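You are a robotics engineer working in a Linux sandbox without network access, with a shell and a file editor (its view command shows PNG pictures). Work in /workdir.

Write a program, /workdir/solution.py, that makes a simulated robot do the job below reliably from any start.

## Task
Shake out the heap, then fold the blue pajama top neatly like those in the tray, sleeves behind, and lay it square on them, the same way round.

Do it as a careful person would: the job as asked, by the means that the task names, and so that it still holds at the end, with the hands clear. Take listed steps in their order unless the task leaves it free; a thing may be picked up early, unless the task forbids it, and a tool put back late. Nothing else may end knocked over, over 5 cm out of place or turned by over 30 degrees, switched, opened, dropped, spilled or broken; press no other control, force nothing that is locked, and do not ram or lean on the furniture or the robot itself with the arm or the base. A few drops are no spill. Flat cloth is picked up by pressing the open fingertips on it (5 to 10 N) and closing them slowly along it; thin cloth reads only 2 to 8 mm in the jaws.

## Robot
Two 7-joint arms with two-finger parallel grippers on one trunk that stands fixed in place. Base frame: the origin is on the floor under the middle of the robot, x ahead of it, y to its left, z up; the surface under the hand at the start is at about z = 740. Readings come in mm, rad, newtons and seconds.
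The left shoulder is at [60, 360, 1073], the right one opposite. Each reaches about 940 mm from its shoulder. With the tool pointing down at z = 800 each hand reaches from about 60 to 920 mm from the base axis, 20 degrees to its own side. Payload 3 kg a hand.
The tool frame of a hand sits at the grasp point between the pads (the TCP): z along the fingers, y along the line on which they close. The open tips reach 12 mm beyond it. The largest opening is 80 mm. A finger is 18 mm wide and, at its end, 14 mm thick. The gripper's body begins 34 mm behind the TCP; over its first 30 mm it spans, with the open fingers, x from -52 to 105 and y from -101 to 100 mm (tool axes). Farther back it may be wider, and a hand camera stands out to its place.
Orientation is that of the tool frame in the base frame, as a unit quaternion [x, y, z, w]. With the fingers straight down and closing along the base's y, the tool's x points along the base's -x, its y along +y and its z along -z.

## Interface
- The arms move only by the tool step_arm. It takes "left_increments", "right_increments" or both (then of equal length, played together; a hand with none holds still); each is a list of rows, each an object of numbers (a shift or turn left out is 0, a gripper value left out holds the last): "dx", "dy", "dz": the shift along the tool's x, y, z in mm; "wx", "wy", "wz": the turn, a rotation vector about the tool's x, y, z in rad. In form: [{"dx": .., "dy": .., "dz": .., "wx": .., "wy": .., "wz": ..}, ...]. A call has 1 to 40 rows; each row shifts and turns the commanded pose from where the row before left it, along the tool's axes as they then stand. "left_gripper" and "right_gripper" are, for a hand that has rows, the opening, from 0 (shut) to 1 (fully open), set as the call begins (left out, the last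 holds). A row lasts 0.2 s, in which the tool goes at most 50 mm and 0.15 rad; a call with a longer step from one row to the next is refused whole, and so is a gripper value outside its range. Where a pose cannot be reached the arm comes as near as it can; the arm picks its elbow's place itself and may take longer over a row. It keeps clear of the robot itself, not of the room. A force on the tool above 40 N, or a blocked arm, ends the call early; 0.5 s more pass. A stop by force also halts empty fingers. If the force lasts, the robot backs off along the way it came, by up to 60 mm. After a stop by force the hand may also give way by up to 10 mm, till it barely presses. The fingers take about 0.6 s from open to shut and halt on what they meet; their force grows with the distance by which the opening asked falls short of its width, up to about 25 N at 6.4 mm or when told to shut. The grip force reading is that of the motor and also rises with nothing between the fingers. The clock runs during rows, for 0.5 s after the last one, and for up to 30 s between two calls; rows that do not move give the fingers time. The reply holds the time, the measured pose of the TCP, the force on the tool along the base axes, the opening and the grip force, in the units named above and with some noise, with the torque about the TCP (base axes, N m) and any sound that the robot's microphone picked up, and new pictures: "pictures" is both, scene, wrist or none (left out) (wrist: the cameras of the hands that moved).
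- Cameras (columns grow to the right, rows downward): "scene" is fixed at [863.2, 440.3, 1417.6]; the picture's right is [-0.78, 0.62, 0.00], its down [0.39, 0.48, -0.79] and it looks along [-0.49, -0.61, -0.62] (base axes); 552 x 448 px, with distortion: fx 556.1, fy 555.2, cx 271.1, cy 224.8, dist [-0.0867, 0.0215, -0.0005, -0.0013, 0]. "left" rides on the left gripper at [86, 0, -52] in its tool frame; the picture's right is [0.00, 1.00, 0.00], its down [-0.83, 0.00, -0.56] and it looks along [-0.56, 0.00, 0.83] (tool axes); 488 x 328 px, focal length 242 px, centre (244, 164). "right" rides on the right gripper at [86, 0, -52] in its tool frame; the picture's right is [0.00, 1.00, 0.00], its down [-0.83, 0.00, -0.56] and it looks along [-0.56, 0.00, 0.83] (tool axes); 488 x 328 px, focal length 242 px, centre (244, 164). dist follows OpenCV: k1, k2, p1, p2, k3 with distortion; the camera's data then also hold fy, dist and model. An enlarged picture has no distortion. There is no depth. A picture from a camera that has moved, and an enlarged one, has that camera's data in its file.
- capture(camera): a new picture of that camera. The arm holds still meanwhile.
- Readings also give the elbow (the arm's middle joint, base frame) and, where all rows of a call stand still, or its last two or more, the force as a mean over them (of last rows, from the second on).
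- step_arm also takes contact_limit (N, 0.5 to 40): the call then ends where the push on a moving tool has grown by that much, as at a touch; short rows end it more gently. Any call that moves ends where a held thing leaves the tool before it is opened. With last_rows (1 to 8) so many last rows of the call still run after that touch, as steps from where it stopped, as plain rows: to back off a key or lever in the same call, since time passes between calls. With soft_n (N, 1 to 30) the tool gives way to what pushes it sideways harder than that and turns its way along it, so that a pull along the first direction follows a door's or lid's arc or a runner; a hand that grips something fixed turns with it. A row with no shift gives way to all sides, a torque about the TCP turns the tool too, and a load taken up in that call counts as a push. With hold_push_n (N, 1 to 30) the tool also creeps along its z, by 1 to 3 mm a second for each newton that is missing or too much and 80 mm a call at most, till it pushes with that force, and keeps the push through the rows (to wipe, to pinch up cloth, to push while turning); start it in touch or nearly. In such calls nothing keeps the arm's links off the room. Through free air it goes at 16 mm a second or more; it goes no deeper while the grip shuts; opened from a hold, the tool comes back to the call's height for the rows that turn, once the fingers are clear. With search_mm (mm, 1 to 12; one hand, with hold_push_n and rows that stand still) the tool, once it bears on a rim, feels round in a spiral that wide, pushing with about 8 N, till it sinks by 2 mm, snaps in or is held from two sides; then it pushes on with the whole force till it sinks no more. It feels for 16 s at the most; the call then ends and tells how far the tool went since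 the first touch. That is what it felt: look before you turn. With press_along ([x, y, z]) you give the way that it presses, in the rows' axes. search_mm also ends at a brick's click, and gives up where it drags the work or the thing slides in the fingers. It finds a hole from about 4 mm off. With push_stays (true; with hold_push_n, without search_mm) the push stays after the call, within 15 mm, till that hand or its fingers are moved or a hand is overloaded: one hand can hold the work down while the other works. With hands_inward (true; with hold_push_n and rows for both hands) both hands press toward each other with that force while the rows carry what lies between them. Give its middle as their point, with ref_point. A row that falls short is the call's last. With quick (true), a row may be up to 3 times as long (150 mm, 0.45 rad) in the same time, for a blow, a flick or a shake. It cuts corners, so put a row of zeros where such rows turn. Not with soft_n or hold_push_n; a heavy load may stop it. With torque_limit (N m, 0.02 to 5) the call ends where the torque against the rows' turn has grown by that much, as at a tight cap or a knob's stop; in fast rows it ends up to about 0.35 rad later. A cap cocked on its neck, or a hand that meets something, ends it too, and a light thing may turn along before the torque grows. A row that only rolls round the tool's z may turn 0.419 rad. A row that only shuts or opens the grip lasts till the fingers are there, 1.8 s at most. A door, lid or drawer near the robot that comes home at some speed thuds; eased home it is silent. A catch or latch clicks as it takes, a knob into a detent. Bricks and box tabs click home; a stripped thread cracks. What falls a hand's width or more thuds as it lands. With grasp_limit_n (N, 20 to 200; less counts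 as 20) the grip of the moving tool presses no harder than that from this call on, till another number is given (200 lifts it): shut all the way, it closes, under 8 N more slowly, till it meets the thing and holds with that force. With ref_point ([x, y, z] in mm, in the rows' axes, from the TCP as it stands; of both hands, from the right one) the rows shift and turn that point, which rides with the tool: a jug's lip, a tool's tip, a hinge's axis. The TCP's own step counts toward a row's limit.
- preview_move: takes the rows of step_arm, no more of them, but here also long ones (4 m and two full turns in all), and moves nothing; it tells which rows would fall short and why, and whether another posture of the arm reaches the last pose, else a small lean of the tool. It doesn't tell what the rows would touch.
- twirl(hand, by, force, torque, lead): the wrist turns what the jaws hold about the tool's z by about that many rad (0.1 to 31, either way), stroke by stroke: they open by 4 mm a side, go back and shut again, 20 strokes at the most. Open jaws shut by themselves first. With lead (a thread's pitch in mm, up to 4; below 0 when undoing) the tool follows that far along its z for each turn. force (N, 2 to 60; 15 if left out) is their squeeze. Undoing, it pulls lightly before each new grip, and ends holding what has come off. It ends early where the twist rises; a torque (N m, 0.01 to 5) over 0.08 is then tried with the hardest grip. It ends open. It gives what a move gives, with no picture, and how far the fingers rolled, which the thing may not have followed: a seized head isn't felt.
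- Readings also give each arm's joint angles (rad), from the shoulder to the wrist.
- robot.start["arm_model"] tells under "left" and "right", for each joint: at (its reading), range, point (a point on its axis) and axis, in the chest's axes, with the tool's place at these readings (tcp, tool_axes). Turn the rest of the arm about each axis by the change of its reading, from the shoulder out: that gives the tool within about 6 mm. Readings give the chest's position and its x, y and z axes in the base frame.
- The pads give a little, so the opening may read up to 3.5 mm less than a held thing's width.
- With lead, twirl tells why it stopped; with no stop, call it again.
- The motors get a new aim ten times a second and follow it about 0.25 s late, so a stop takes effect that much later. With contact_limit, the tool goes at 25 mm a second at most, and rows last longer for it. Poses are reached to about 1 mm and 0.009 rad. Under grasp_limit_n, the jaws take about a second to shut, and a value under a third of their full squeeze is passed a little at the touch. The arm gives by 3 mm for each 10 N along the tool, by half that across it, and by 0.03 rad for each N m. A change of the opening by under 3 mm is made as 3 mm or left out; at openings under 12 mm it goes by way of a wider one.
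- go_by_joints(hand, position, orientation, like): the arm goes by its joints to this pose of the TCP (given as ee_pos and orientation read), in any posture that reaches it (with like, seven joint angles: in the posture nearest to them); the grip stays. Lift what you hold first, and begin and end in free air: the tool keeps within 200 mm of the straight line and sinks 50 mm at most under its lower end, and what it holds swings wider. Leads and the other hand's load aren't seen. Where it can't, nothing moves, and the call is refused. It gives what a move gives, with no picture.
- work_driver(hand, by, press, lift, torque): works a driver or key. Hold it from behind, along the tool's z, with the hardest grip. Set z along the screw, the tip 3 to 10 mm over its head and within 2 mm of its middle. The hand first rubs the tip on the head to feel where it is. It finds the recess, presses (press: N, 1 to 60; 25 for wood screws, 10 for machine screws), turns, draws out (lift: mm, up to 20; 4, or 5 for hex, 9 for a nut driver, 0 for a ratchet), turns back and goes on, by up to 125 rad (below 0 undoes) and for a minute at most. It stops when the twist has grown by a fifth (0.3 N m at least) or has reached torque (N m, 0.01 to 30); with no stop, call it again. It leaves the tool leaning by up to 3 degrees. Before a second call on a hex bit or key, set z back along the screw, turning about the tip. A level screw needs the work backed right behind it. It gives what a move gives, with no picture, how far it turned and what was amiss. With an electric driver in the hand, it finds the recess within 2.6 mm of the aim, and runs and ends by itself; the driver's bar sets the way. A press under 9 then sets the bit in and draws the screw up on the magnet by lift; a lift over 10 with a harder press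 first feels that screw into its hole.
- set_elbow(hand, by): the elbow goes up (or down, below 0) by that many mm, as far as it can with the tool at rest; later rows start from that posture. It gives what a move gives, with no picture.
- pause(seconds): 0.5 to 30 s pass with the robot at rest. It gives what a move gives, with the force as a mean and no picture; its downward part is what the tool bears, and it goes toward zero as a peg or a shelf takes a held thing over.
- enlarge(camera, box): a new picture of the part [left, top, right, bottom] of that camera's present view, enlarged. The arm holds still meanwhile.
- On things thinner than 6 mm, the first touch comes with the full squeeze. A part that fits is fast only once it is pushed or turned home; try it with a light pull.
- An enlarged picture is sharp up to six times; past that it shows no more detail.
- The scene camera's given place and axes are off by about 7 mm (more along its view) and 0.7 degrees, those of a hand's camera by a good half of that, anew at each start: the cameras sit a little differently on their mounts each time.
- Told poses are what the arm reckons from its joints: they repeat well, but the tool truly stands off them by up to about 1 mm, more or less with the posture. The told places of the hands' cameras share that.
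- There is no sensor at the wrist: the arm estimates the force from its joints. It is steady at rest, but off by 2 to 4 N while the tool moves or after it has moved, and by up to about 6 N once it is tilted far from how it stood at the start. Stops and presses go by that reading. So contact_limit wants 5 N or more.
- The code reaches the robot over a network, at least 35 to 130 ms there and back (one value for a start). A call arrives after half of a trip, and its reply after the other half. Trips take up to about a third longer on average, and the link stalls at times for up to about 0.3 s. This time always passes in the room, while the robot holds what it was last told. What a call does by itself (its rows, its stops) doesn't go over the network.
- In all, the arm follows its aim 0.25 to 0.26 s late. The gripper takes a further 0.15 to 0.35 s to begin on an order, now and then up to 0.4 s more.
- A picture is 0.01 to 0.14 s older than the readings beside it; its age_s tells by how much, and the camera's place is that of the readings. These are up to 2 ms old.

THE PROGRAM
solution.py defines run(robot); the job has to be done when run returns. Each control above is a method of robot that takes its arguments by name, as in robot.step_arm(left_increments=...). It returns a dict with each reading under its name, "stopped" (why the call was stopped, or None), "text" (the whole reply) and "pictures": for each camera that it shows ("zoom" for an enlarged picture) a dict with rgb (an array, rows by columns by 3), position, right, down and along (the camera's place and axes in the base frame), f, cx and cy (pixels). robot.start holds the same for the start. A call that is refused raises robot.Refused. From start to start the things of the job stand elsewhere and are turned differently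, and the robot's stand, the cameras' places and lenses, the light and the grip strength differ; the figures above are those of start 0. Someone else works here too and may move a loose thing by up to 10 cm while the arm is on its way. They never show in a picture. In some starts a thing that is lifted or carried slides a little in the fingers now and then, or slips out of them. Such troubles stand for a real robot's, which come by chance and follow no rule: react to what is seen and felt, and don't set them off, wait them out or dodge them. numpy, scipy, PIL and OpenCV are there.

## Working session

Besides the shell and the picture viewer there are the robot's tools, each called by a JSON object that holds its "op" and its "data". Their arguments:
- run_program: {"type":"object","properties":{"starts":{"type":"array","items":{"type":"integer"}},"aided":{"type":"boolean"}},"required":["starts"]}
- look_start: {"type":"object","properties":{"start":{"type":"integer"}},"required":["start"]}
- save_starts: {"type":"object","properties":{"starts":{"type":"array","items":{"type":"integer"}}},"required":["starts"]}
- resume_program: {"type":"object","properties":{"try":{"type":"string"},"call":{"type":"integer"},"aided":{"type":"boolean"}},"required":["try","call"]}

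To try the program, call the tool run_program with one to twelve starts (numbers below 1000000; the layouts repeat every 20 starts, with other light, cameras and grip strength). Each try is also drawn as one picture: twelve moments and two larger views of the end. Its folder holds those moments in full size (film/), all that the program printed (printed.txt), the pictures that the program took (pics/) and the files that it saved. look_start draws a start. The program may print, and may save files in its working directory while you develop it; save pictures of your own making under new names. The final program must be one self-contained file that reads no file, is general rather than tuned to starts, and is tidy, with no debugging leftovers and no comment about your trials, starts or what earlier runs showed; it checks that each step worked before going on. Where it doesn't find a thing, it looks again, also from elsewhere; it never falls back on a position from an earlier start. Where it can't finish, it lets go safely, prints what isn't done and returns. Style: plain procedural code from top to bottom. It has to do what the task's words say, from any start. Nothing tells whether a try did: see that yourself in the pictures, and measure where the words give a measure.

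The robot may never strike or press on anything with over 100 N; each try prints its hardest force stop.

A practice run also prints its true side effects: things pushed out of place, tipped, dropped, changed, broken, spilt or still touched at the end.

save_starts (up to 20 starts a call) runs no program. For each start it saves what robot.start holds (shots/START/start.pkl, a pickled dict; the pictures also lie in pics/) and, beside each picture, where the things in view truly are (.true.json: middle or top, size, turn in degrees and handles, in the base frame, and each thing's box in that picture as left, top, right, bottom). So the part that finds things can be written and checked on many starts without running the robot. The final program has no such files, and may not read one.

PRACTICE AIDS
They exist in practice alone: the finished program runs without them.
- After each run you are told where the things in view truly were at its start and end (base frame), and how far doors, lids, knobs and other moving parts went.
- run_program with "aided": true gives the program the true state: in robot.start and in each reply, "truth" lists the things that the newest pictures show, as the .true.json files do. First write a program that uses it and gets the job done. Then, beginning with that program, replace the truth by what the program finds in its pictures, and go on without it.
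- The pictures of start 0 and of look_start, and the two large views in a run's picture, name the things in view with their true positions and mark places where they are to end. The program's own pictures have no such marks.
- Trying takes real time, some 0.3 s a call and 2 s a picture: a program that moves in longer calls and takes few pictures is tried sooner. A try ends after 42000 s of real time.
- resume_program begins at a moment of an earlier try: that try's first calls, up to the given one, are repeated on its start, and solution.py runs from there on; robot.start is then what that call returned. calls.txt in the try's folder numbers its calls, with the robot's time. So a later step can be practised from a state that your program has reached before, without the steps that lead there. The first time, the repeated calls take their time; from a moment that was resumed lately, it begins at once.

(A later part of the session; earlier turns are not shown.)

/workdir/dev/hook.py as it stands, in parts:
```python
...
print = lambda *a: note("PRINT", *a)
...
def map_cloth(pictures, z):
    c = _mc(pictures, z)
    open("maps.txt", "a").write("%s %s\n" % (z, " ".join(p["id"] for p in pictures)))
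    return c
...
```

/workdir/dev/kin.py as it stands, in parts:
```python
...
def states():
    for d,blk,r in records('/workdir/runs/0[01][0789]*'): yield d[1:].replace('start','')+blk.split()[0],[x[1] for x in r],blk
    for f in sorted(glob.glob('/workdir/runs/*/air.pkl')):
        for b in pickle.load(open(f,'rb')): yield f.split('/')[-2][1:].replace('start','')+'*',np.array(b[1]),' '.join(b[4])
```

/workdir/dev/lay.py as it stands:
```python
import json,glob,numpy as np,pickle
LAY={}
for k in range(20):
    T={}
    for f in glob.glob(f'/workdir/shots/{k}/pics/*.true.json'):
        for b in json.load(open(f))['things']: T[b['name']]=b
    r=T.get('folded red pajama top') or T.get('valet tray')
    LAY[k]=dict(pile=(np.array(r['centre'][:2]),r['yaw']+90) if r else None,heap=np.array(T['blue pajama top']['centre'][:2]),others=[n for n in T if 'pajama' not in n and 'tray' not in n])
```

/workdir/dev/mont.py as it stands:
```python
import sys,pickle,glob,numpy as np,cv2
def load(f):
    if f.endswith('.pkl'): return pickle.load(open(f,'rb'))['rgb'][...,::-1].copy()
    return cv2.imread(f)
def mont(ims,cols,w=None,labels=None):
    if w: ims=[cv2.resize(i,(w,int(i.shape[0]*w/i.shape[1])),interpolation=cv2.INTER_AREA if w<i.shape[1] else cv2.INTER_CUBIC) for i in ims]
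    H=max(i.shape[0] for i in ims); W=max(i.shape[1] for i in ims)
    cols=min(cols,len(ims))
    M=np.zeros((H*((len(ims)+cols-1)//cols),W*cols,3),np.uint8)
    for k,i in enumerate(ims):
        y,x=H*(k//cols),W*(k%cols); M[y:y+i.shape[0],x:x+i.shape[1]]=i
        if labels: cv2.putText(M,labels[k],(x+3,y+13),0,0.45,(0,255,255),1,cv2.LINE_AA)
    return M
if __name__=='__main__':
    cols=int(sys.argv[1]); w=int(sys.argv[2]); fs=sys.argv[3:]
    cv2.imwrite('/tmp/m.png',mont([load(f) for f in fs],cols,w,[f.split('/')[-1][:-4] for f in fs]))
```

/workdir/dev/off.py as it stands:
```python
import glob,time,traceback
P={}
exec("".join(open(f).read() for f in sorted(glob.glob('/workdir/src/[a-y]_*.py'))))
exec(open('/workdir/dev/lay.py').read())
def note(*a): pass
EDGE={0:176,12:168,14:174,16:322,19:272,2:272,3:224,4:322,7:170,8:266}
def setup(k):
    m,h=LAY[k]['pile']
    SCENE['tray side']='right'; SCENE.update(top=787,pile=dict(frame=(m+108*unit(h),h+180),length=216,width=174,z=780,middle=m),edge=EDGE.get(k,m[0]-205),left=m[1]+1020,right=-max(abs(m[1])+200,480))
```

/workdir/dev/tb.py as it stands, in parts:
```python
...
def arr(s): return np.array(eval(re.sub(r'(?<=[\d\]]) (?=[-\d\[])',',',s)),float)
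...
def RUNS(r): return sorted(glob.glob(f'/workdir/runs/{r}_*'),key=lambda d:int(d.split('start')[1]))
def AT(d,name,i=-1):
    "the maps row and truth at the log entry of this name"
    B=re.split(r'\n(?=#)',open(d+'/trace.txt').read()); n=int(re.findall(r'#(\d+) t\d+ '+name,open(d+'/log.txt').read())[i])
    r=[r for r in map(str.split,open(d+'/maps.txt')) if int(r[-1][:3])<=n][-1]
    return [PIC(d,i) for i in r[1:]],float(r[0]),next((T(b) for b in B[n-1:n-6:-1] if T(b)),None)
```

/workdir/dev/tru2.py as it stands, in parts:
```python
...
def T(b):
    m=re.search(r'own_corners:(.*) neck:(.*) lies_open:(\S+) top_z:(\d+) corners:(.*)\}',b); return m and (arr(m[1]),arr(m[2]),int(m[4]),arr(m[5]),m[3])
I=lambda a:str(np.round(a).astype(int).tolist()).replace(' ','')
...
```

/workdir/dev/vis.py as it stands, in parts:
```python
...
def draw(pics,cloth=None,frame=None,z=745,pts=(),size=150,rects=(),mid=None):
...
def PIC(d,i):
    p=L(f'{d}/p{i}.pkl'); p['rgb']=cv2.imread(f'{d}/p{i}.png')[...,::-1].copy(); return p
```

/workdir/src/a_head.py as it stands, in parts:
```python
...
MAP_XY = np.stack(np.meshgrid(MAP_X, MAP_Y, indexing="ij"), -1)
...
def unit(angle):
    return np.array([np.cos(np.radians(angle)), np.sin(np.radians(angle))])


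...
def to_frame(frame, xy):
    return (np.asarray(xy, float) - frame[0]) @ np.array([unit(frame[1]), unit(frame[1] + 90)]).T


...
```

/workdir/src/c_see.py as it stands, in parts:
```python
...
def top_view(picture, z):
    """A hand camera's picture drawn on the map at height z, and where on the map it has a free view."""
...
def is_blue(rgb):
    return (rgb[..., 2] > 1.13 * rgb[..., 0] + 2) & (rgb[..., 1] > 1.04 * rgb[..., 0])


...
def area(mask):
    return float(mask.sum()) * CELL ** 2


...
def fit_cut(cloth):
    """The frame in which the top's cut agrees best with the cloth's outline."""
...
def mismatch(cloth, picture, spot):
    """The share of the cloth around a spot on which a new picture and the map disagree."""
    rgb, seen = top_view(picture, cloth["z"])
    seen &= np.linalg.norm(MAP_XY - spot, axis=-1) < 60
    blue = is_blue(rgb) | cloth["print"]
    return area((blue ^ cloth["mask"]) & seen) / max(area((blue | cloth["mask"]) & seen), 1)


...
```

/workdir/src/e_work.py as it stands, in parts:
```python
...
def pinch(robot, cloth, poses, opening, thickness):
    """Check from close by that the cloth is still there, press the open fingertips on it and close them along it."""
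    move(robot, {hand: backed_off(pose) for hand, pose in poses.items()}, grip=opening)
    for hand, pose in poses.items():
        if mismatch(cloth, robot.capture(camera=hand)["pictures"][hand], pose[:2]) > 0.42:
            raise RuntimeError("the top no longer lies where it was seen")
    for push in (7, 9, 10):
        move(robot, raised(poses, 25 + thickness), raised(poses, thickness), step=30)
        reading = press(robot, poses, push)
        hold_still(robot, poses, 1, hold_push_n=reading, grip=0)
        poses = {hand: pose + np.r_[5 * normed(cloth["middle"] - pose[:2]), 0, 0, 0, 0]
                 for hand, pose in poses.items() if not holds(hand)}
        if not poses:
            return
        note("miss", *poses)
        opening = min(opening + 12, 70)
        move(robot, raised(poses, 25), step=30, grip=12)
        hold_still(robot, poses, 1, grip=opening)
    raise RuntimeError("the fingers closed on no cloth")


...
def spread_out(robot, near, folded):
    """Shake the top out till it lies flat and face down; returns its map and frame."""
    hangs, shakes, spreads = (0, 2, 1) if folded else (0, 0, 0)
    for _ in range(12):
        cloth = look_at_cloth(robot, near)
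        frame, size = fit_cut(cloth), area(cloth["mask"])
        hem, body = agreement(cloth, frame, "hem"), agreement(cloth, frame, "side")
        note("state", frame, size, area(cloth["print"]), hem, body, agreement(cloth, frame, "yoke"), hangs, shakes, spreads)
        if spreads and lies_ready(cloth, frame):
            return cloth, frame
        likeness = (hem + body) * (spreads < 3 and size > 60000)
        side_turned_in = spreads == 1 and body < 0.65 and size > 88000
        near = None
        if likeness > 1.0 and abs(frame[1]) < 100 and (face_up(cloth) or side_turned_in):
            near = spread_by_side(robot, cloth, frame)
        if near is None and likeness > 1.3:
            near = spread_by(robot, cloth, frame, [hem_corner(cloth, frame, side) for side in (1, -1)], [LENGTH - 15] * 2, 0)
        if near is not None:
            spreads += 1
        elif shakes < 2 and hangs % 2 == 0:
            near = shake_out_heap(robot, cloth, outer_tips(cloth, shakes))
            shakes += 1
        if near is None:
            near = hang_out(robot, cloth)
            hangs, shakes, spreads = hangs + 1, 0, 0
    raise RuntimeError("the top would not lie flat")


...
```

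View /tmp/m.png

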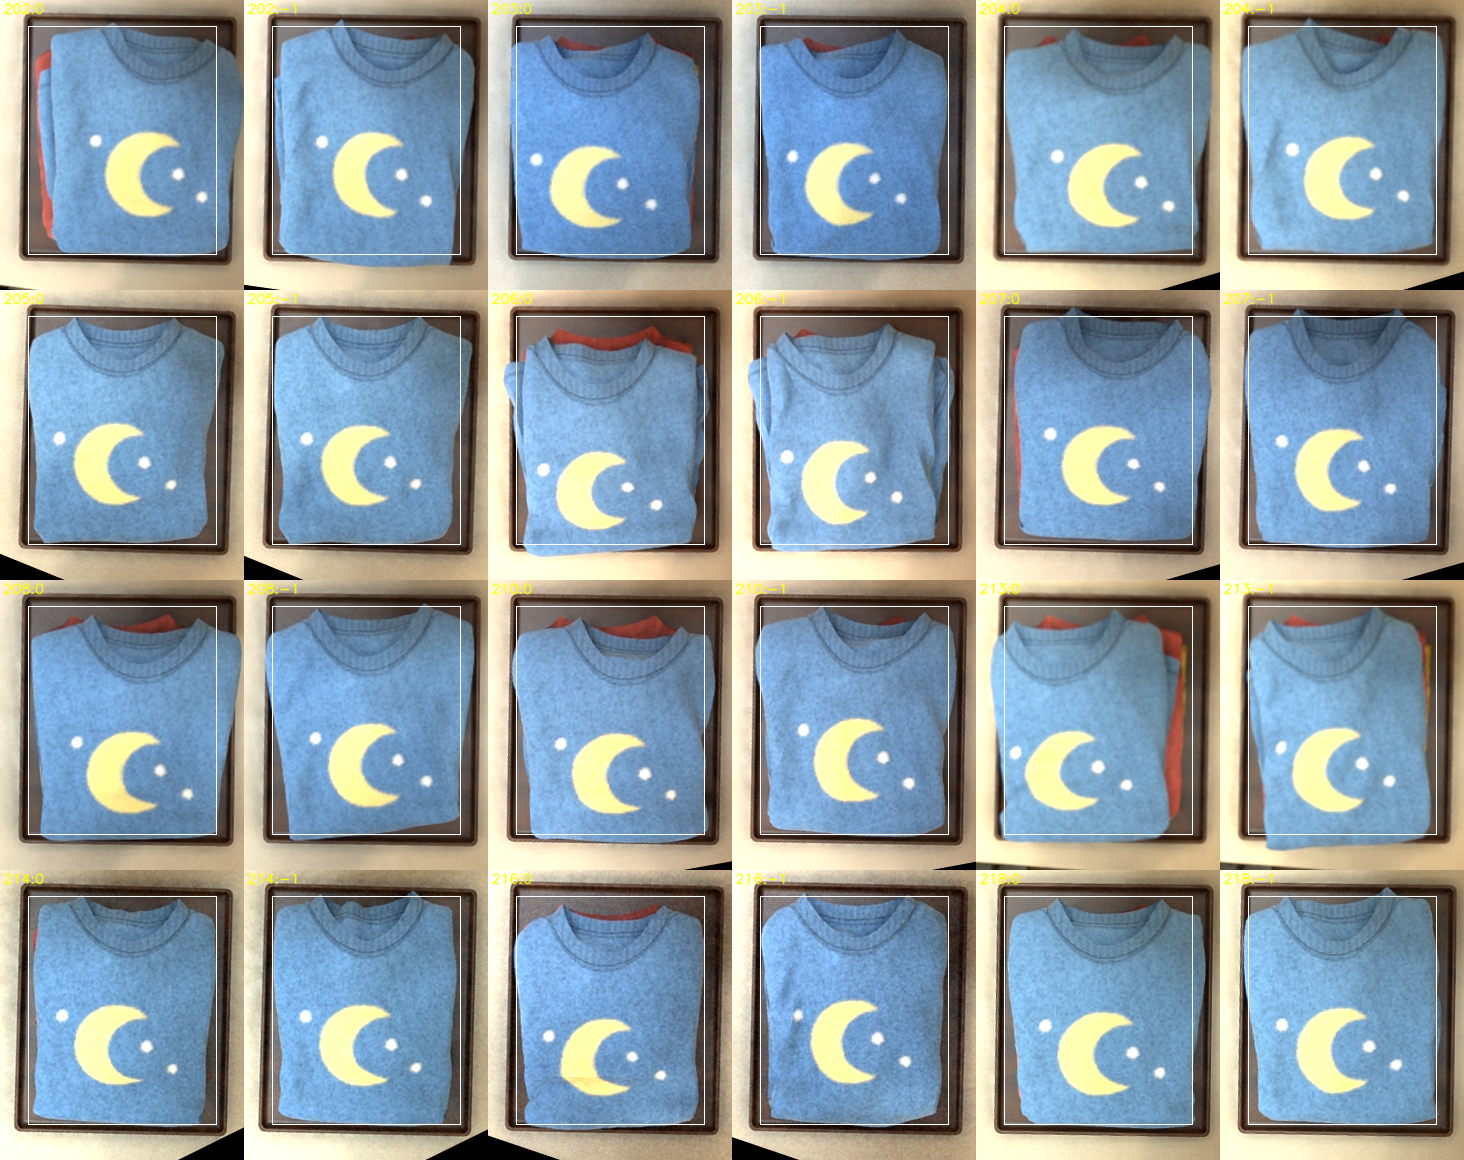

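```bash
cd /workdir && cat dev/tb.py dev/st.py; cat runs/025_start207/log.txt | cut -c1-220 | head -60; grep -n -B3 -A6 "no longer" runs/025_start204/log.txt | cut -c1-250
```

```text
exec(open('/workdir/dev/vis.py').read()); exec(open('/workdir/dev/off.py').read())
import re,sys
def arr(s): return np.array(eval(re.sub(r'(?<=[\d\]]) (?=[-\d\[])',',',s)),float)
def T(b):
    m=re.search(r'own_corners:(.*) neck:(.*) lies_open:(\S+) top_z:(\d+) corners:(.*)\}',b); return m and (arr(m[1]),arr(m[2]),int(m[4]),arr(m[5]),m[3])
I=lambda a:str(np.round(a).astype(int).tolist()).replace(' ','')
def RUNS(r): return sorted(glob.glob(f'/workdir/runs/{r}_*'),key=lambda d:int(d.split('start')[1]))
def AT(d,name,i=-1):
    "the maps row and truth at the log entry of this name"
    B=re.split(r'\n(?=#)',open(d+'/trace.txt').read()); n=int(re.findall(r'#(\d+) t\d+ '+name,open(d+'/log.txt').read())[i])
    r=[r for r in map(str.split,open(d+'/maps.txt')) if int(r[-1][:3])<=n][-1]
    return [PIC(d,i) for i in r[1:]],float(r[0]),next((T(b) for b in B[n-1:n-6:-1] if T(b)),None)
# stereo height map of the final state in the true pile frame
exec(open('/workdir/dev/tb.py').read()); ims=[];labs=[]
def grid_view(p,XY,z):
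    q=project(p,np.dstack([XY,np.broadcast_to(z,XY.shape[:2])])).astype(np.float32); return cv2.remap(p['rgb'],q[...,0],q[...,1],cv2.INTER_LINEAR).astype(np.float32)
G=lambda a,s:cv2.GaussianBlur(a,(0,0),s)
for d in RUNS(sys.argv[1]):
    m=re.search(r'shots a (.*)',open(d+'/log.txt').read()); k=int(d.split('start')[1])
    if not m or (len(sys.argv)>3 and str(k) not in sys.argv[3].split(',')): continue
    ps=[PIC(d,i) for i in m[1].split()]; mm,h=LAY[k%20]['pile']; f=(mm,h+180)
    UV=np.stack(np.meshgrid(np.arange(-150,150.),np.arange(-150,150.),indexing='ij'),-1); XY=to_base(f,UV); Z=np.arange(770,850,1.5); C=[]
    for z in Z:
        a,b=[(lambda g:G(g,.7)-G(g,3))(np.log(grid_view(p,XY,z).sum(-1)+20)) for p in ps[:2]]
        C.append(G(G(a*b,3)/np.sqrt(G(a*a,3)*G(b*b,3)+1e-12),3))
    H=G(ndimage.median_filter(Z[np.argmax(C,0)],7),2)-787; im=grid_view(ps[0],XY,H+787); mask=largest_patch(is_blue(im)); inner=ndimage.binary_erosion(mask,iterations=15)
    sl=np.degrees(np.arctan(np.hypot(*np.gradient(G(H,3))))); u,v=UV[mask].T
    print(k,'H5/50/95',I(np.percentile(H[inner],[5,50,95])),'sd%.1f'%H[inner].std(),'steep%.2f'%(sl[inner]>25).mean(),'box',I([-u.min()-114.5,u.max()-114.5,-v.min()-94.5,v.max()-94.5]),'size',I([np.ptp(u),np.ptp(v)]),'fill%.2f'%(mask.sum()/np.ptp(u)/np.ptp(v)))
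    hm=cv2.applyColorMap(np.clip(H*5,0,255).astype(np.uint8),cv2.COLORMAP_JET)*mask[...,None].astype(np.uint8); im=np.clip(im[...,::-1]*1.3,0,255).astype(np.uint8).copy()
    for x in (im,hm): cv2.rectangle(x,(150-94,150-114),(150+94,150+114),(255,255,255))
    o=ps[2]['rgb'][...,::-1]; o=cv2.resize(o,(300,int(300*o.shape[0]/o.shape[1])),interpolation=cv2.INTER_AREA)[:300]
    ims+=[im,hm,np.clip(o*1.3,0,255).astype(np.uint8)][:int(sys.argv[2])]; labs+=[str(k),'',''][:int(sys.argv[2])]
n=int(sys.argv[2]); cv2.imwrite('/tmp/m.png',mont(ims,6 if n!=2 else 8,250 if n!=2 else 190,labs))
#0 t0 variant 7 {fault:None tag:None}
#24 t28 scene {pile:{frame:[[487 -381] 165] middle:[383 -353] length:216 width:174 excess:4 fill:0.96 z:778} top:780 tray side:right edge:198 right:-633 left:592}
#29 t32 state [[982 17] -164] 28692 248 0.56 0.21 0 0 0 0
#29 t32 plan 0.03 [0 14] [[630 -25 754 -84 0.55 -5] [662 -222 754 96 -0.18 1.76]]
#54 t70 state [[445 375] -87] 59060 4 1.00 0.54 0 0 1 0
#54 t70 plan 0.60 [0 3] [[332 -46 754 -2.31 7 -0.27] [599 -37 754 172 -15 2.20]]
#80 t113 state [[200 -6] -0.91] 99460 0 0.88 1.00 0 0 2 0
#80 t113 plan 0.54 [10 0] [[672 121 754 19 7 2.32] [602 -157 754 189 2.74 0.43]]
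#80 t113 spread [[336 232] -51] [[472 136] [406 -144]]
#99 t151 state [[701 189] -139] 115336 0 1.00 1.00 0 0 2 1
#99 t151 plan 0.42 [0 28] [[301 28 754 23 0.01 -0.02] [481 -181 754 91 0.01 -1.09]]
#99 t151 spread [[372 244] -54] [[408 -142] [409 135]]
#119 t198 state [[362 210] -48] 128452 2844 0 0.68 1.00 0 2 2
#140 t229 state [[287 -100] 30] 62384 0 0.71 0.49 0.12 1 0 0
#161 t261 state [[750 27] -137] 52068 0 0.23 0.50 0.42 2 0 0
#161 t261 plan 0.11 [0 7] [[696 42 754 -151 0.00 0.00] [346 -157 754 30 -4 -2.56]]
#185 t297 state [[201 27] -0.66] 105504 1288 0.75 0.95 0 2 1 0
#185 t297 plan 44 [9 28] [[615 -119 754 -133 1.93 1.90] [340 -178 754 81 -0.25 0.36]]
#185 t297 spread [[348 244] -57] [[416 -141] [141 -203]]
#185 t297 plan 0.11 [0 8] [[579 168 754 -12 3 -0.72] [616 -118 754 169 -3 0.70]]
#185 t297 spread [[372 244] -57] [[377 145] [416 -141]]
#203 t332 state [[372 243] -55] 132896 3000 0.69 0.91 1.00 2 1 1
#203 t332 plan 0.56 [9 4] [[290 21 754 -55 -0.75 1.06] [498 -181 754 110 -1.79 5]]
#203 t332 spread [[348 244] -48] [[134 -195] [417 -141]]
#224 t372 state [[361 221] -43] 134440 0 0.96 0.76 1.00 2 1 2
#224 t372 plan 0.00 [1 14] [[308 -27 754 -43 0.04 -0.04] [582 -140 754 137 -0.04 0.03]]
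#238 t396 half [[358 217] -43] 88
#238 t396 plan 1.12 [0 4] [[574 292 754 -43 0.11 -0.11] [749 38 753 145 18 -13]]
#252 t420 strip {frame:[[377 226] -45] middle:[527 75] length:425 width:169 excess:8 fill:0.96}
#252 t420 plan 2.98 [0 10] [[717 -24 753 -132 -12 -14] [625 -113 753 41 13 12]]
#268 t449 packet {frame:[[383 218] -44] middle:[462 142] length:220 width:178 excess:2.29 fill:0.94}
#278 t460 plan 5 [12 5] [[586 119 753 -138 -13 -11] [492 19 753 53 10 12]]
#278 t460 carry -5 {left:[586 119 753 -138 -13 -11] right:[492 19 753 53 10 12]} {left:[539 -320 1026 -110 6 -23] right:[505 -459 1027 81 1.05 13]} {left:[324 -263 817 -110 -4 -18] right:[292 -403 816 81 -17 20]}
#301 t505 bare [0 0]
#301 t505 final {frame:[[498 -406] 162] middle:[386 -370] length:235 width:185 excess:8 fill:0.95} 3416 off [13 -11 -0.78 22]
#304 t507 shots a 304z
#304 t507 slide [322 -349] [21 -15 0 1]
#314 t521 bare [0 0]
#314 t521 final {frame:[[482 -403] 159] middle:[373 -361] length:234 width:185 excess:9 fill:0.95} 3056 off [-0.69 -5 14 21]
#317 t524 shots a 317z
#317 t524 slide [417 -378] [16 -20 0 -1]
#327 t537 bare [0 0]
#327 t537 final {frame:[[500 -393] 163] middle:[385 -358] length:242 width:191 excess:11 fill:0.94} 3224 off [11 7 7 12]
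#330 t539 shots a 330z
#331 t542 PRINT The top is folded and lies on the pile.
#331 t542 real 3342
14-#112 t174 packet {frame:[[556 338] -77] middle:[580 232] length:217 width:184 excess:3 fill:0.95}
15-#121 t184 plan 2.97 [0 28] [[673 147 753 -164 -18 -5] [533 114 753 26 17 9]]
16-#121 t184 carry -25 {left:[673 147 753 -164 -18 -5] right:[533 114 753 26 17 9]} {left:[661 -325 1023 -103 37 -40] right:[629 -473 1029 88 2.14 15]} {left:[474 -273 818 -103 -9 -14] right:[433 -416 818 88 -0.44 13]}
17:#123 t188 MISHAP the top no longer lies where it was seen
18-#134 t198 packet {frame:[[557 334] -77] middle:[581 230] length:214 width:184 excess:3 fill:0.95}
19-#143 t207 plan 2.98 [0 28] [[673 147 753 -164 -18 -5] [533 114 753 26 17 9]]
20-#143 t207 carry -25 {left:[673 147 753 -164 -18 -5] right:[533 114 753 26 17 9]} {left:[661 -325 1023 -102 37 -40] right:[630 -473 1029 88 2.08 15]} {left:[473 -274 818 -102 -9 -14] right:[433 -417 818 88 -0.46 13]}
21-#167 t251 bare [0 0]
22-#167 t251 final {frame:[[632 -409] 162] middle:[527 -375] length:220 width:183 excess:10 fill:0.96} 3708 off [-3 -0.98 -1.12 18]
23-#170 t252 shots a 170z
```

```bash
cd /workdir && cat dev/vis.py dev/seq.py dev/pin.py dev/sk.py | cut -c1-330
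```

```text
import sys,pickle,glob,time; sys.path.insert(0,'/workdir/dev')
from mont import mont
for f in sorted(glob.glob('/workdir/src/[a-y]_*.py')): exec(open(f).read())
def L(f): return pickle.load(open(f,'rb'))
def px(xy): return np.round((np.asarray(xy)-MAP_XY[0,0])/CELL)[...,::-1].astype(np.int32)
def draw(pics,cloth=None,frame=None,z=745,pts=(),size=150,rects=(),mid=None):
    M=np.zeros((*MAP_XY.shape[:2],3),np.uint8)
    for p in pics[::-1]:
        rgb,seen=top_view(p,z); M[seen]=np.clip(rgb[seen][:,::-1]*1.2,0,255)
    if cloth is not None and frame is not None and 0: cv2.polylines(M,[px(cloth['border'])],True,(255,255,255),1)
    if frame is not None:
        for part in OUTLINE.values():
            for s in (1,-1): cv2.polylines(M,[px(to_base(frame,np.array(part)*[1,s]))],False,(0,0,255),1)
    for r in rects:
        cv2.polylines(M,[px(to_base(r['frame'],np.array([[0,-.5],[0,.5],[1,.5],[1,-.5]])*[r['length'],r['width']]))],True,(0,255,0),1)
    for p in pts: cv2.circle(M,tuple(map(int,px(p[:2]))),3,(0,255,255),1)
    c=px(mid if mid is not None else (cloth['border'].min(0)+cloth['border'].max(0))/2); M=np.pad(M,((size,size),(size,size),(0,0)))
    return M[c[1]:c[1]+2*size,c[0]:c[0]+2*size]
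def note(*a): print(*a)
def PIC(d,i):
    p=L(f'{d}/p{i}.pkl'); p['rgb']=cv2.imread(f'{d}/p{i}.png')[...,::-1].copy(); return p
# seq.py rundir firstpic lastpic : durations of the calls of a clean run between two pictures
import sys,glob
d=sys.argv[1]; ids=sorted([f.split('/p')[-1][:-4] for f in glob.glob(d+'/p[0-9]*.pkl')],key=lambda i:(int(i[:-1]),i))
nums=[int(i[:-1]) for i in ids]; ids=[i for i in ids if nums.count(int(i[:-1]))==1]
t0=0;cur=0;o=''
for l in open(d+'/calls.txt'):
    n,t,_,c=l.split()[:4]; t=float(t)
    if c in('capture','enlarge'): i=ids.pop(0); cur=int(i[:-1]); s='<%s>'%i
    else: s='%s:%s%.1f'%(n,'E'*(c=='set_elbow'),t-t0)
    t0=t
    if int(sys.argv[2])<=cur<=int(sys.argv[3]): o+=' '+s
print(o)
exec(open('/workdir/dev/tb.py').read()); import kin
ims=[];labs=[];tab={}
for run in sys.argv[1:]:
  for d in RUNS(run):
    B=re.split(r'\n(?=#)',open(d+'/trace.txt').read()); n=0; lift='lift:' in open(d+'/log.txt').read() and 'lift:0' not in open(d+'/log.txt').read()
    for i,b in enumerate(B):
        if re.search(r'hold_push_n:.* right_gripper:0\}',b) and 'left_gripper:0 ' in b:
            R=re.findall(r'^\s+([lr]) (\[.*?\]) F(\[.*?\]) gap (\S+) (\S+)',b,re.M); op=float(re.findall(r'gap (\S+)',B[i-1])[0])
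            name=(['heap','hem']+['sh']*lift+['s1','s2','hf','pk']+['x']*9)[n]; n+=1
            for m in R:
                j=max(j for j in range(i) if 'capture' in B[j] and 'camera:'+m[0] in B[j]); p=PIC(d,'%03d%s'%(j+1,m[0])); pos=np.array(eval(m[1])); ax=np.array(p['right'])[:2]; ax/=np.linalg.norm(ax)
                rgb,seen=top_view(p,744); t=np.arange(-50,51); bl=sample(is_blue(rgb),pos[:2]+np.outer(t,ax))>.5; cr=sample(is_blue(rgb),pos[:2]+np.outer(t,[-ax[1],ax[0]]))>.5
                E=lambda bl:min(np.argmin(np.r_[bl[50:],0]),np.argmin(np.r_[bl[50::-1],0])); gap=float(m[3])
                tab.setdefault(name,[]).append((E(bl),gap))
                if gap<1.5:
                    im=p['rgb'][...,::-1].copy()
                    for s in (1,-1):
                        q=project(p,at_height(pos[:2]+np.array([[op/2,-9],[op/2+14,-9],[op/2+14,9],[op/2,9]])*s@[ax,[-ax[1],ax[0]]],744)); cv2.polylines(im,[q.astype(np.int32)],True,(0,0,255))
                    c=project(p,np.r_[pos[:2],744]).astype(int); im=np.pad(im,((90,90),(90,90),(0,0))); ims.append(im[c[1]:c[1]+180,c[0]:c[0]+180]); labs.append('%s %s g%s roll%.1f'%(d[-11:].replace('start',''),name,gap,np.degrees(p['right'][2])))
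for k,v in tab.items(): print(k,' '.join('%d:%.0f'%x for x in sorted(v)))
if ims: cv2.imwrite('/tmp/m.png',mont(ims,6,250,labs))
exec(open('/workdir/dev/tb.py').read()); ims=[];labs=[]
LR=lambda b:[np.array(eval(x))[:2] for x in re.findall(r'^\s+[lr] (\[.*?\]) F',b,re.M)]
FR=lambda l,r:((l+r)/2,heading(l-r)-90)
for run in sys.argv[1:]:
  for d in RUNS(run):
    if 'final' not in open(d+'/log.txt').read(): continue
    B=re.split(r'\n(?=#)',open(d+'/trace.txt').read()); k=int(d.split('start')[1])
    w=[i for i,b in enumerate(B) if 'pictures:wrist' in b][0]; i=max(i for i in range(w) if 'hold_push' in B[i]); e=min(j for j in range(w,len(B)) if 'left_gripper:0.' in B[j])
    t0=[T(b) for b in B[:i] if T(b)][-1]; t2=[T(b) for b in B[e:] if T(b)][0]; f=FR(*LR(B[i]))
    p,z,_=AT(d,'carry',0); c=map_cloth(p,z); pk=measure_packet(c['mask'],f[1]); mm,h=LAY[k%20]['pile']; E=[]
    for j,hh in enumerate('lr'):
        n=max(n for n in range(i) if 'capture' in B[n] and 'camera:'+hh in B[n]); q=PIC(d,'%03d%s'%(n+1,hh)); rgb,seen=top_view(q,752)
        u,v=to_frame((LR(B[i])[j],f[1]),MAP_XY[is_blue(rgb)&seen]).T; v=v*(1-2*j); E+=[u[(v<0)&(v>-25)&(u<60)].max(),v[(u<0)&(u>-25)&(v<70)].max()]
    fe=FR(*LR(B[e]))
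    print(k,'neck table',I(to_frame(f,t0[1][:2])),'hang',I(to_frame(FR(*LR(B[w])),T(B[w])[1][:2])[1]),'laid',I(to_frame(fe,t2[1][:2])),'| line-pk %.1f'%wrap(f[1]-pk['frame'][1]),'neck in pk',I(to_frame(pk['frame'],t0[1][:2])),'hover edge',I(E),'gap',re.findall(r'gap (\S+)',B[w]),'ends',I(to_frame((mm,h),fe[0])),'%.1f'%wrap(fe[1]
```

```bash
cd /workdir && cat > dev/states.py <<'E'
# states.py rundir [n0 n1]: every 'state' map of a dev run, with the fitted cut
exec(open('/workdir/dev/tb.py').read()); ims=[];labs=[]
for d in sys.argv[1:]:
    log=open(d+'/log.txt').read()
    for i,n in enumerate(re.findall(r'#(\d+) t\d+ state',log)):
        r=[r for r in map(str.split,open(d+'/maps.txt')) if int(r[-1][:3])<=int(n)][-1]
        p=[PIC(d,j) for j in r[1:]]; c=map_cloth(p,float(r[0])); f=fit_cut(c)
        ims.append(draw(p,c,f,size=190)); labs.append(d.split('start')[1]+' #'+n)
cv2.imwrite('/tmp/m.png',mont(ims,5,300,labs))
E
python3 dev/states.py runs/025_start207
```

```text
(no output)
```

View /tmp/m.png

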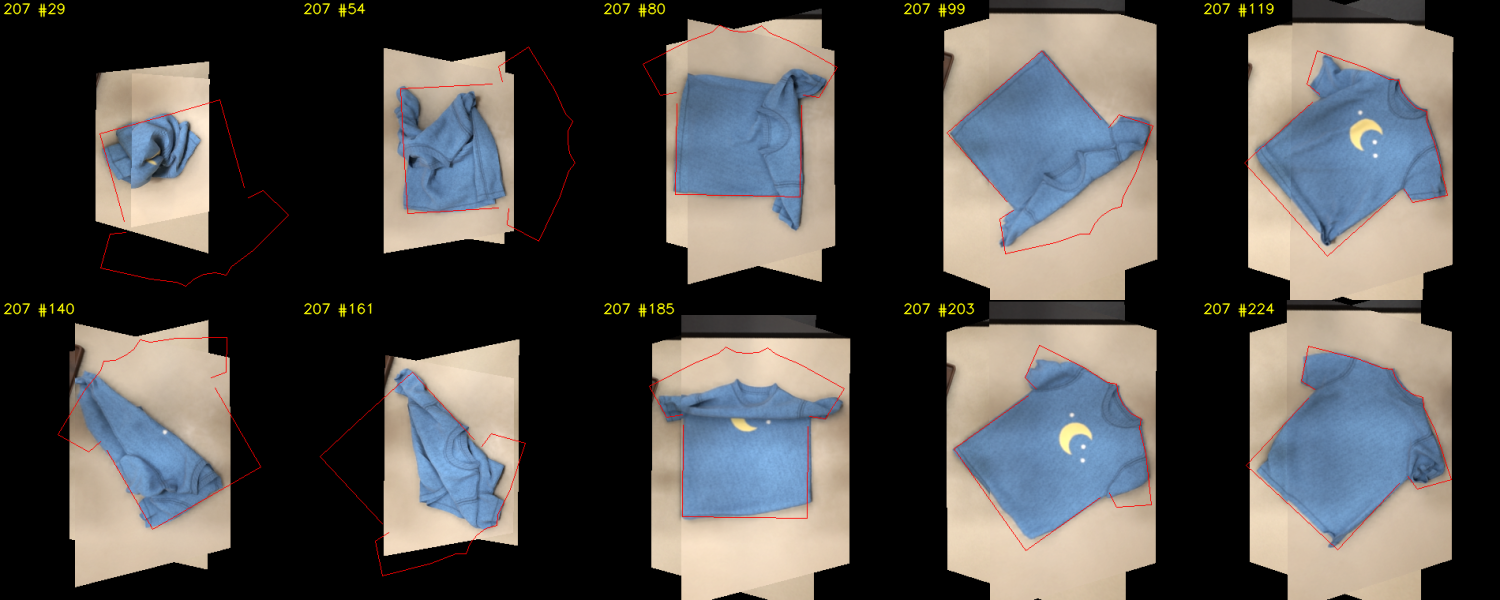

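```bash
cd /workdir && python3 - <<'E'
import glob,re
for d in sorted(glob.glob('runs/0[12]*')):
    try: L=open(d+'/log.txt').read()
    except: continue
    for m in re.finditer(r'#(\d+) t\d+ state \[\[.*?\] (\S+)\] (\d+) (\d+) (\S+) (\S+) (\S+) (\d) (\d) (\d)',L):
        size,hem,body,yoke=int(m[3]),float(m[5]),float(m[6]),float(m[7])
        if size>60000 and yoke>hem and ((hem+body>1)!=(yoke+body>1) or (hem+body>1.3)!=(yoke+body>1.3)): print(d,m[0])
E
cat > /tmp/a.py <<'E'
exec(open('/workdir/dev/tb.py').read())
d='/workdir/runs/025_start204'
p,z,_=AT(d,'carry',0); c=map_cloth(p,z)
ims=[draw(p,c,None,pts=[(673,147),(533,114)])]
for i,s in (('123l',(673,147)),('145l',(673,147))):
    try: q=PIC(d,i)
    except Exception as e: print(e); continue
    print(i,mismatch(c,q,np.array(s))); ims.append(draw([q],c,None,pts=[s])); ims.append(cv2.resize(q['rgb'][...,::-1],(300,200)))
cv2.imwrite('/tmp/m.png',mont(ims,5,300,['']*len(ims)))
E
python3 /tmp/a.py; grep -A4 "^#12[123] " runs/025_start204/trace.txt | cut -c1-250
```

```text
runs/018_start11 #318 t490 state [[326 168] -29] 93412 2200 0.23 0.37 0.66 2 1 1
runs/018_start13 #217 t312 state [[543 107] -143] 94948 1000 0 0.46 1.00 2 1 0
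runs/018_start14 #157 t254 state [[506 181] -134] 83156 0 0.12 0.50 0.86 2 1 0
runs/018_start17 #197 t298 state [[487 295] -134] 80620 0 0 0.49 0.96 2 1 0
runs/018_start17 #290 t456 state [[493 319] -135] 82768 0 0.06 0.49 1.00 4 1 0
runs/018_start3 #84 t126 state [[533 -116] 142] 101040 2668 0 0.47 1.00 0 1 0
runs/018_start5 #102 t174 state [[383 258] -46] 119560 0 0.83 0.47 1.00 0 1 1
runs/018_start5 #339 t571 state [[460 -110] 124] 76056 1956 0 0.29 1.00 2 1 0
runs/018_start9 #75 t113 state [[369 251] -54] 118544 0 0.77 0.53 1.00 0 0 0
runs/018_start9 #93 t143 state [[540 132] -153] 80140 0 0 0.18 0.96 0 1 0
runs/023_start100 #110 t143 state [[372 260] -51] 129640 0 0.79 0.50 1.00 0 2 1
runs/023_start107 #346 t458 state [[461 228] -124] 74904 2812 0.19 0.43 0.64 2 1 0
runs/025_start206 #239 t351 state [[524 -83] 144] 84360 1920 0.10 0.29 1.00 2 1 0
runs/025_start207 #119 t198 state [[362 210] -48] 128452 2844 0 0.68 1.00 0 2 2
123l 0.4209090909090909
[Errno 2] No such file or directory: '/workdir/runs/025_start204/p145l.pkl'
#121 t-1.0 r1192 enlarge 0 {camera:right box:[173 106 289 208]} stop=None
    T {own_corners:[[559 325 743] [523 321 742] [541 191 757] [622 222 751]] neck:[542 307 742] lies_open:0.26 top_z:785 corners:[[688 151 754] [652 315 742] [479 307 763] [516 109 751]]}
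#122 t188.2 r1196 step_arm 11 {left_gripper:0.60 right_gripper:0.60} stop=None
    l [695.3, 153.3, 869.1] F[0.70 2.10 0.40] gap 47.6 0.0 q[-0.1, 0.8, 0.5, 1.4, -0.2, 1.2, -2.5] el[344 344 1233]
    r [513.0, 103.8, 869.0] F[-0.80 0.40 -0.90] gap 47.8 0.0 q[1.0, 0.5, -0.2, 2.1, -0.1, 0.3, 0.5] el[196 -185 1313]
    T {own_corners:[[559 325 743] [523 321 742] [541 191 757] [622 222 751]] neck:[542 307 742] lies_open:0.26 top_z:785 corners:[[688 151 754] [652 315 742] [479 307 763] [516 109 751]]}
#123 t-1.0 r1196 capture 0 {camera:left} stop=None
    T {own_corners:[[559 325 743] [523 321 742] [541 191 757] [622 222 751]] neck:[542 307 742] lies_open:0.26 top_z:785 corners:[[688 151 754] [652 315 742] [479 307 763] [516 109 751]]}
#124 t189.6 r1197 step_arm 1 {left_gripper:0.62 right_gripper:0.62} stop=None
    l [695.3, 153.3, 869.5] F[0.70 2.00 0.20] gap 50.7 0.1 q[-0.1, 0.8, 0.5, 1.4, -0.2, 1.2, -2.5] el[344 344 1234]
    r [513.1, 103.5, 869.3] F[-0.70 0.30 -0.80] gap 51.0 0.0 q[1.0, 0.5, -0.2, 2.1, -0.1, 0.3, 0.5] el[196 -185 1313]
```

View /tmp/m.png

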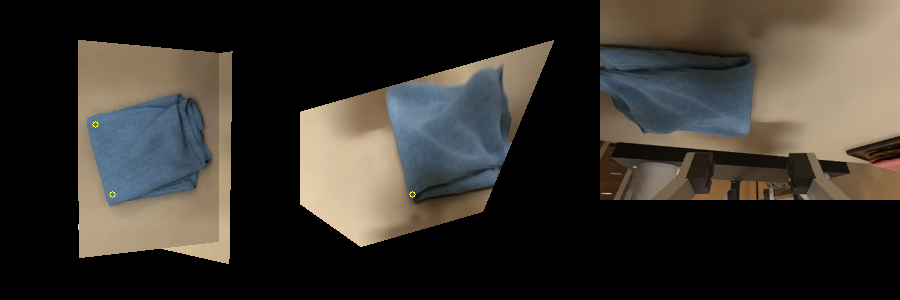

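```bash
cd /workdir && cat > dev/mm.py <<'E'
exec(open('/workdir/dev/tb.py').read())
from multiprocessing import Pool
def mm(cloth,picture,spot,dz,shift=(0,0)):
    q=dict(picture); q['position']=picture['position']+np.r_[shift,0]
    rgb, seen = top_view(q, cloth["z"]+dz)
    seen &= np.linalg.norm(MAP_XY - spot, axis=-1) < 60
    blue = is_blue(rgb) | cloth["print"]
    return area((blue ^ cloth["mask"]) & seen) / max(area((blue | cloth["mask"]) & seen), 1)
def one(d):
    B=re.split(r'\n(?=#)',open(d+'/trace.txt').read()); M=[r for r in map(str.split,open(d+'/maps.txt'))]; out=[]
    for i,b in enumerate(B):
        if ' capture ' not in b.split('\n')[0]: continue
        h=re.search(r'camera:(\w)',b)[1]
        j=max(j for j in range(i) if re.search(r'^\s+l \[',B[j],re.M))
        pos=np.array(eval(re.search(r'^\s+%s (\[.*?\]) F'%h,B[j],re.M)[1]))
        if pos[2]>930: continue
        r=[r for r in M if int(r[-1][:3])<=i]
        if not r: continue
        r=r[-1]; c=map_cloth([PIC(d,x) for x in r[1:]],float(r[0])); q=PIC(d,'%03d%s'%(i+1,h))
        zt=np.array(q['along'])*0.83-0.56*np.array(q['down']); spot=(pos+70*zt)[:2]
        rng=np.random.default_rng(i); a=rng.uniform(0,360)
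        out.append((d[-3:],i+1,float(r[0]),mm(c,q,spot,0),min(mm(c,q,spot,z) for z in (0,12)),*[min(mm(c,q,spot,z,s*unit(a)) for z in (0,12)) for s in (25,40,70)]))
    return out
R=sum(Pool(6).map(one,RUNS('025')+RUNS('023')),[])
A=np.array([r[3:] for r in R]); print(len(R)); print(np.round(np.percentile(A,[5,25,50,75,90,99,100],axis=0),2))
for r in sorted(R,key=lambda r:-r[4])[:12]: print(r[:3],np.round(r[3:],2))
E
python3 dev/mm.py
```

```text
346
[[0.03 0.03 0.2  0.3  0.35]
 [0.06 0.05 0.27 0.38 0.46]
 [0.09 0.08 0.32 0.44 0.59]
 [0.14 0.12 0.37 0.53 0.85]
 [0.19 0.17 0.43 0.62 0.95]
 [0.3  0.26 0.58 0.8  1.  ]
 [0.42 0.31 0.67 0.86 1.  ]]
('206', 301, 744.0) [0.31 0.31 0.49 0.6  0.85]
('206', 54, 744.0) [0.29 0.29 0.39 0.42 0.54]
('204', 123, 748.0) [0.42 0.29 0.4  0.47 0.46]
('204', 146, 748.0) [0.41 0.27 0.6  0.79 1.  ]
('206', 241, 744.0) [0.26 0.26 0.09 0.37 0.8 ]
('117', 127, 748.0) [0.4  0.26 0.28 0.36 0.53]
('206', 55, 744.0) [0.27 0.26 0.31 0.47 0.79]
('204', 97, 744.0) [0.29 0.24 0.45 0.58 0.59]
('204', 83, 744.0) [0.24 0.24 0.21 0.37 0.51]
('206', 88, 744.0) [0.24 0.24 0.41 0.57 0.91]
('206', 315, 744.0) [0.23 0.23 0.51 0.6  0.68]
('206', 215, 744.0) [0.26 0.23 0.37 0.56 0.85]
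```

```bash
cd /workdir && cat dev/tru2.py dev/off.py dev/fin.py | cut -c1-400; cat > /tmp/a.py <<'E'
exec(open('/workdir/dev/tb.py').read())
for d in RUNS(sys.argv[1]):
    B=re.split(r'\n(?=#)',open(d+'/trace.txt').read()); k=int(d.split('start')[1]); mm,h=LAY[k%20]['pile']; f=(np.array(mm),h+180)
    log=open(d+'/log.txt').read(); s=re.findall(r'pile:\{frame:\[\[.*?\] (\S+)\] middle:(\[.*?\])',log)[-1]; f=(arr(s[1]),float(s[0]))
    o=''
    for n in map(int,re.findall(r'#(\d+) t\d+ final',log)):
        t=next(T(b) for b in B[n-1::-1] if T(b)); c=to_frame(f,t[3][:,:2]); e=np.linalg.norm(np.diff(c,axis=0),axis=1)
        o+=' | %s neck%s z%d'%(I(sorted(e[:2])[::-1]),I(to_frame(f,t[1][:2])),t[2])
    print(k,o,I(c))
E
python3 /tmp/a.py 025
```

```text
exec(open('/workdir/dev/tru.py').read().split('for d in')[0])
def T(b):
    m=re.search(r'own_corners:(.*) neck:(.*) lies_open:(\S+) top_z:(\d+) corners:(.*)\}',b); return m and (arr(m[1]),arr(m[2]),int(m[4]),arr(m[5]),m[3])
I=lambda a:str(np.round(a).astype(int).tolist()).replace(' ','')
for d in sorted(glob.glob(f'/workdir/runs/{sys.argv[1]}_*'),key=lambda d:int(d.split('start')[1])):
    k=int(d.split('start')[1]); B=re.split(r'\n(?=#)',open(d+'/trace.txt').read()); log=open(d+'/log.txt').read(); o='%d'%k
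    for name in ('state','half','strip','packet'):
        m=re.findall(r'#(\d+) t\d+ '+name+r' (?:\{frame:)?\[(\[.*?\]) (\S+)\]',log)
        if not m: continue
        m=m[-1]; f=(arr(m[1]),float(m[2])); t=T(B[int(m[0])-1]) or T(B[int(m[0])-3])
        o+=' | h%d n%s'%(t[2]-740,I(to_frame(f,t[1][:2])))
        if name=='state': o+=' op'+t[4]
        if name in('state','strip'): o+=' hem%s tip%s'%(I(to_frame(f,t[0][:2,:2])[:,1]),I(np.c_[to_frame(f,t[0][2:,:2]),t[0][2:,2]-740]))
    print(o)
import glob,time,traceback
P={}
exec("".join(open(f).read() for f in sorted(glob.glob('/workdir/src/[a-y]_*.py'))))
exec(open('/workdir/dev/lay.py').read())
def note(*a): pass
EDGE={0:176,12:168,14:174,16:322,19:272,2:272,3:224,4:322,7:170,8:266}
def setup(k):
    m,h=LAY[k]['pile']
    SCENE['tray side']='right'; SCENE.update(top=787,pile=dict(frame=(m+108*unit(h),h+180),length=216,width=174,z=780,middle=m),edge=EDGE.get(k,m[0]-205),left=m[1]+1020,right=-max(abs(m[1])+200,480))
# fin.py run : measure the end state of clean runs from their last two pictures, against the pile's true rectangle
exec(open('/workdir/dev/tb.py').read()); import json
def load(f):
    p={k:np.array(v) if isinstance(v,list) else v for k,v in json.load(open(f)).items()}; p['rgb']=cv2.imread(f[:-4]+'png')[...,::-1].copy(); return p
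ims=[];labs=[];out=''
for d in RUNS(sys.argv[1]):
    k=int(d.split('start')[1]); pics=[load(f) for f in sorted(glob.glob(d+'/pics/*.json'),key=lambda f:int(f.split('/')[-1].split('_')[0])) if 'true' not in f][-2:]
    m,h=LAY[k%20]['pile']; f=(m,h+180); c=map_cloth(pics,795); pk=measure_packet(c['mask'],f[1]); uv=to_frame(f,c['border'])
    out+='%d %.0fx%.0f box%s excess %.0f fill %.2f turn %.0f print %d edges%s\n'%(k,pk['length'],pk['width'],I(np.ptp(to_frame(pk['frame'],c['border']),axis=0)),pk['excess'],pk['fill'],wrap(pk['frame'][1]-f[1]),area(c['print']),I(np.r_[-uv.min(0),uv.max(0)]-[114.5,94.5]*2))
    p=pics[-1]; XY=to_base(f,np.stack(np.meshgrid(np.arange(-145,145.),np.arange(-125,125.),indexing='ij'),-1)); q=project(p,np.dstack([XY,np.full(XY.shape[:2],800)])).astype(np.float32)
    im=cv2.remap(p['rgb'],q[...,0],q[...,1],cv2.INTER_CUBIC)[...,::-1]; im=np.clip(im*(200/np.median(im[80:220,60:180,0])),0,255).astype(np.uint8).copy(); cv2.rectangle(im,(125-94,145-114),(125+94,145+114),(255,255,255))
    ims.append(im); labs.append(str(k))
print(out); open(f'/workdir/dev/fin_{sys.argv[1]}.txt','w').write(out); cv2.imwrite(f'/workdir/dev/fin_{sys.argv[1]}.png',mont(ims,6,None,labs))
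202  | [198,182] neck[-109,38] z823 | [197,170] neck[-84,39] z823 | [199,190] neck[-108,23] z823 [[-90,101],[-106,-87],[93,-96],[119,73]]
203  | [202,182] neck[-96,-12] z829 | [200,181] neck[-81,-10] z827 | [203,184] neck[-99,-7] z823 [[-87,92],[-100,-92],[102,-82],[106,80]]
204  | [193,163] neck[-95,25] z829 | [197,163] neck[-81,28] z827 | [197,170] neck[-104,17] z824 [[-96,-102],[101,-83],[98,86],[-103,93]]
205  | [201,197] neck[-107,3] z828 | [206,198] neck[-97,1] z827 | [206,201] neck[-107,4] z823 [[-92,109],[-98,-92],[108,-78],[103,80]]
206  | [186,157] neck[-87,-9] z825 | [195,160] neck[-80,-9] z826 | [204,184] neck[-101,-11] z824 [[-74,102],[-79,-102],[104,-85],[106,75]]
207  | [203,169] neck[-111,27] z827 | [205,159] neck[-95,25] z826 | [210,162] neck[-112,6] z823 [[-103,-92],[107,-82],[108,80],[-88,94]]
208  | [191,161] neck[-87,22] z822 | [192,162] neck[-79,24] z822 | [198,192] neck[-104,8] z819 | [201,193] neck[-92,13] z816 | [200,195] neck[-102,5] z819 [[-89,102],[-90,-93],[110,-80],[93,82]]
210  | [194,168] neck[-86,21] z826 | [201,155] neck[-77,21] z826 | [188,171] neck[-100,20] z826 [[-100,-90],[88,-90],[105,80],[-94,97]]
213  | [197,158] neck[-99,-26] z824 | [201,164] neck[-81,-27] z823 | [225,145] neck[-104,-10] z822 [[-100,79],[-110,-66],[114,-71],[110,85]]
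214  | [201,159] neck[-101,13] z828 | [201,160] neck[-93,8] z828 | [199,160] neck[-106,1] z826 [[-107,-81],[92,-84],[111,75],[-105,90]]
216  | [197,163] neck[-90,7] z828 | [188,178] neck[-82,6] z828 | [200,167] neck[-105,6] z827 [[-92,92],[-103,-74],[97,-83],[102,77]]
218  | [193,168] neck[-101,11] z824 | [189,168] neck[-91,9] z824 | [195,174] neck[-111,-3] z822 [[-111,83],[-103,-91],[92,-85],[101,88]]
```

```bash
cd /workdir && cat dev/ed.py dev/reh.sh && python3 - <<'E'
import sys; sys.path.insert(0,'dev')
def rep(f,a,b):
    s=open(f).read(); assert s.count(a)==1,(f,a,s.count(a)); open(f,'w').write(s.replace(a,b))
rep('src/c_see.py','''    """The share of the cloth around a spot on which a new picture and the map disagree."""
    rgb, seen = top_view(picture, cloth["z"])
    seen &= np.linalg.norm(MAP_XY - spot, axis=-1) < 60
    blue = is_blue(rgb) | cloth["print"]
    return area((blue ^ cloth["mask"]) & seen) / max(area((blue | cloth["mask"]) & seen), 1)
''','''    """The share of the cloth around a spot, flat or puffed up, on which a new picture and the map disagree."""
    shares = []
    for puff in (0, 12):
        rgb, seen = top_view(picture, cloth["z"] + puff)
        seen &= np.linalg.norm(MAP_XY - spot, axis=-1) < 60
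        blue = is_blue(rgb) | cloth["print"]
        shares.append(area((blue ^ cloth["mask"]) & seen) / max(area((blue | cloth["mask"]) & seen), 1))
    return min(shares)
''')
rep('src/e_work.py','pose[:2]) > 0.42:','pose[:2]) > 0.38:')
rep('src/e_work.py','likeness = (hem + body) * (spreads < 3 and size > 60000)','likeness = (max(hem, size > 120000) + body) * (spreads < 3 and size > 60000)')
E
for k in 206 202 214 203; do echo == $k; grep -E "FAULT|MISHAP|miss" runs/025_start$k/log.txt | cut -c1-150; done; grep -h "^    ! " runs/025*/trace.txt | sed 's/[0-9.-]\+/N/g' | sort | uniq -c | sort -rn | head -20
```

```text
def rep(f,a,b,n=1):
    f='/workdir/src/'+f; s=open(f).read(); assert s.count(a)>=1 and (n==0 or s.count(a)==n),(f,a,s.count(a)); open(f,'w').write(s.replace(a,b))
def fn(f,name,new):
    import re
    f='/workdir/src/'+f; s=open(f).read(); m=re.search(r'^def %s\(.*?(?=^def |^# ---|\Z)'%name,s,re.S|re.M); assert m,name
    open(f,'w').write(s[:m.start()]+(new.strip('\n')+'\n\n\n' if new.strip() else '')+s[m.end():])
export OMP_NUM_THREADS=1 OPENBLAS_NUM_THREADS=1
python3 /workdir/dev/reh.py ${1:-0,1,2,3,4,5,6,7,8,9} > /tmp/o1 2>&1 & python3 /workdir/dev/reh.py ${2:-10,11,12,13,14,15,16,17,18,19} > /tmp/o2 2>&1; wait; cat /tmp/o1 /tmp/o2 | sed -E 's/\|survey wall-?[0-9]+ //; s/(clear[4-9]|joint1[01])( |$)/ /g; s/\|[a-z0-9-]+( [12]\.[0-9]@[0-9,]+)? ( |$)//g'
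== 206
#135 t198 FAULT [lay_on_pile 2 1 [right]]
#137 t200 MISHAP injected slip
#152 t223 MISHAP the folded top did not get onto the pile
== 202
#105 t161 FAULT [turn_over 3 0.20 [right]]
#107 t163 MISHAP injected slip
== 214
#88 t123 FAULT [turn_over 2 0.20 [right]]
#90 t126 MISHAP injected slip
== 203
#127 t189 FAULT [lay_on_pile 1 0.50 [left right]]
#129 t192 MISHAP injected slip
     28     ! left hand out of reach, approached as far as the arm can: row N
     22     ! right hand out of reach, approached as far as the arm can: row N
      9     ! stopped in row N (right hand): the force on the tool changed by as much as was asked; the commanded pose now lies on the row's line, as far along as the tool got
      8     ! stopped in row N (left hand): the force on the tool changed by as much as was asked; the commanded pose now lies on the row's line, as far along as the tool got
```

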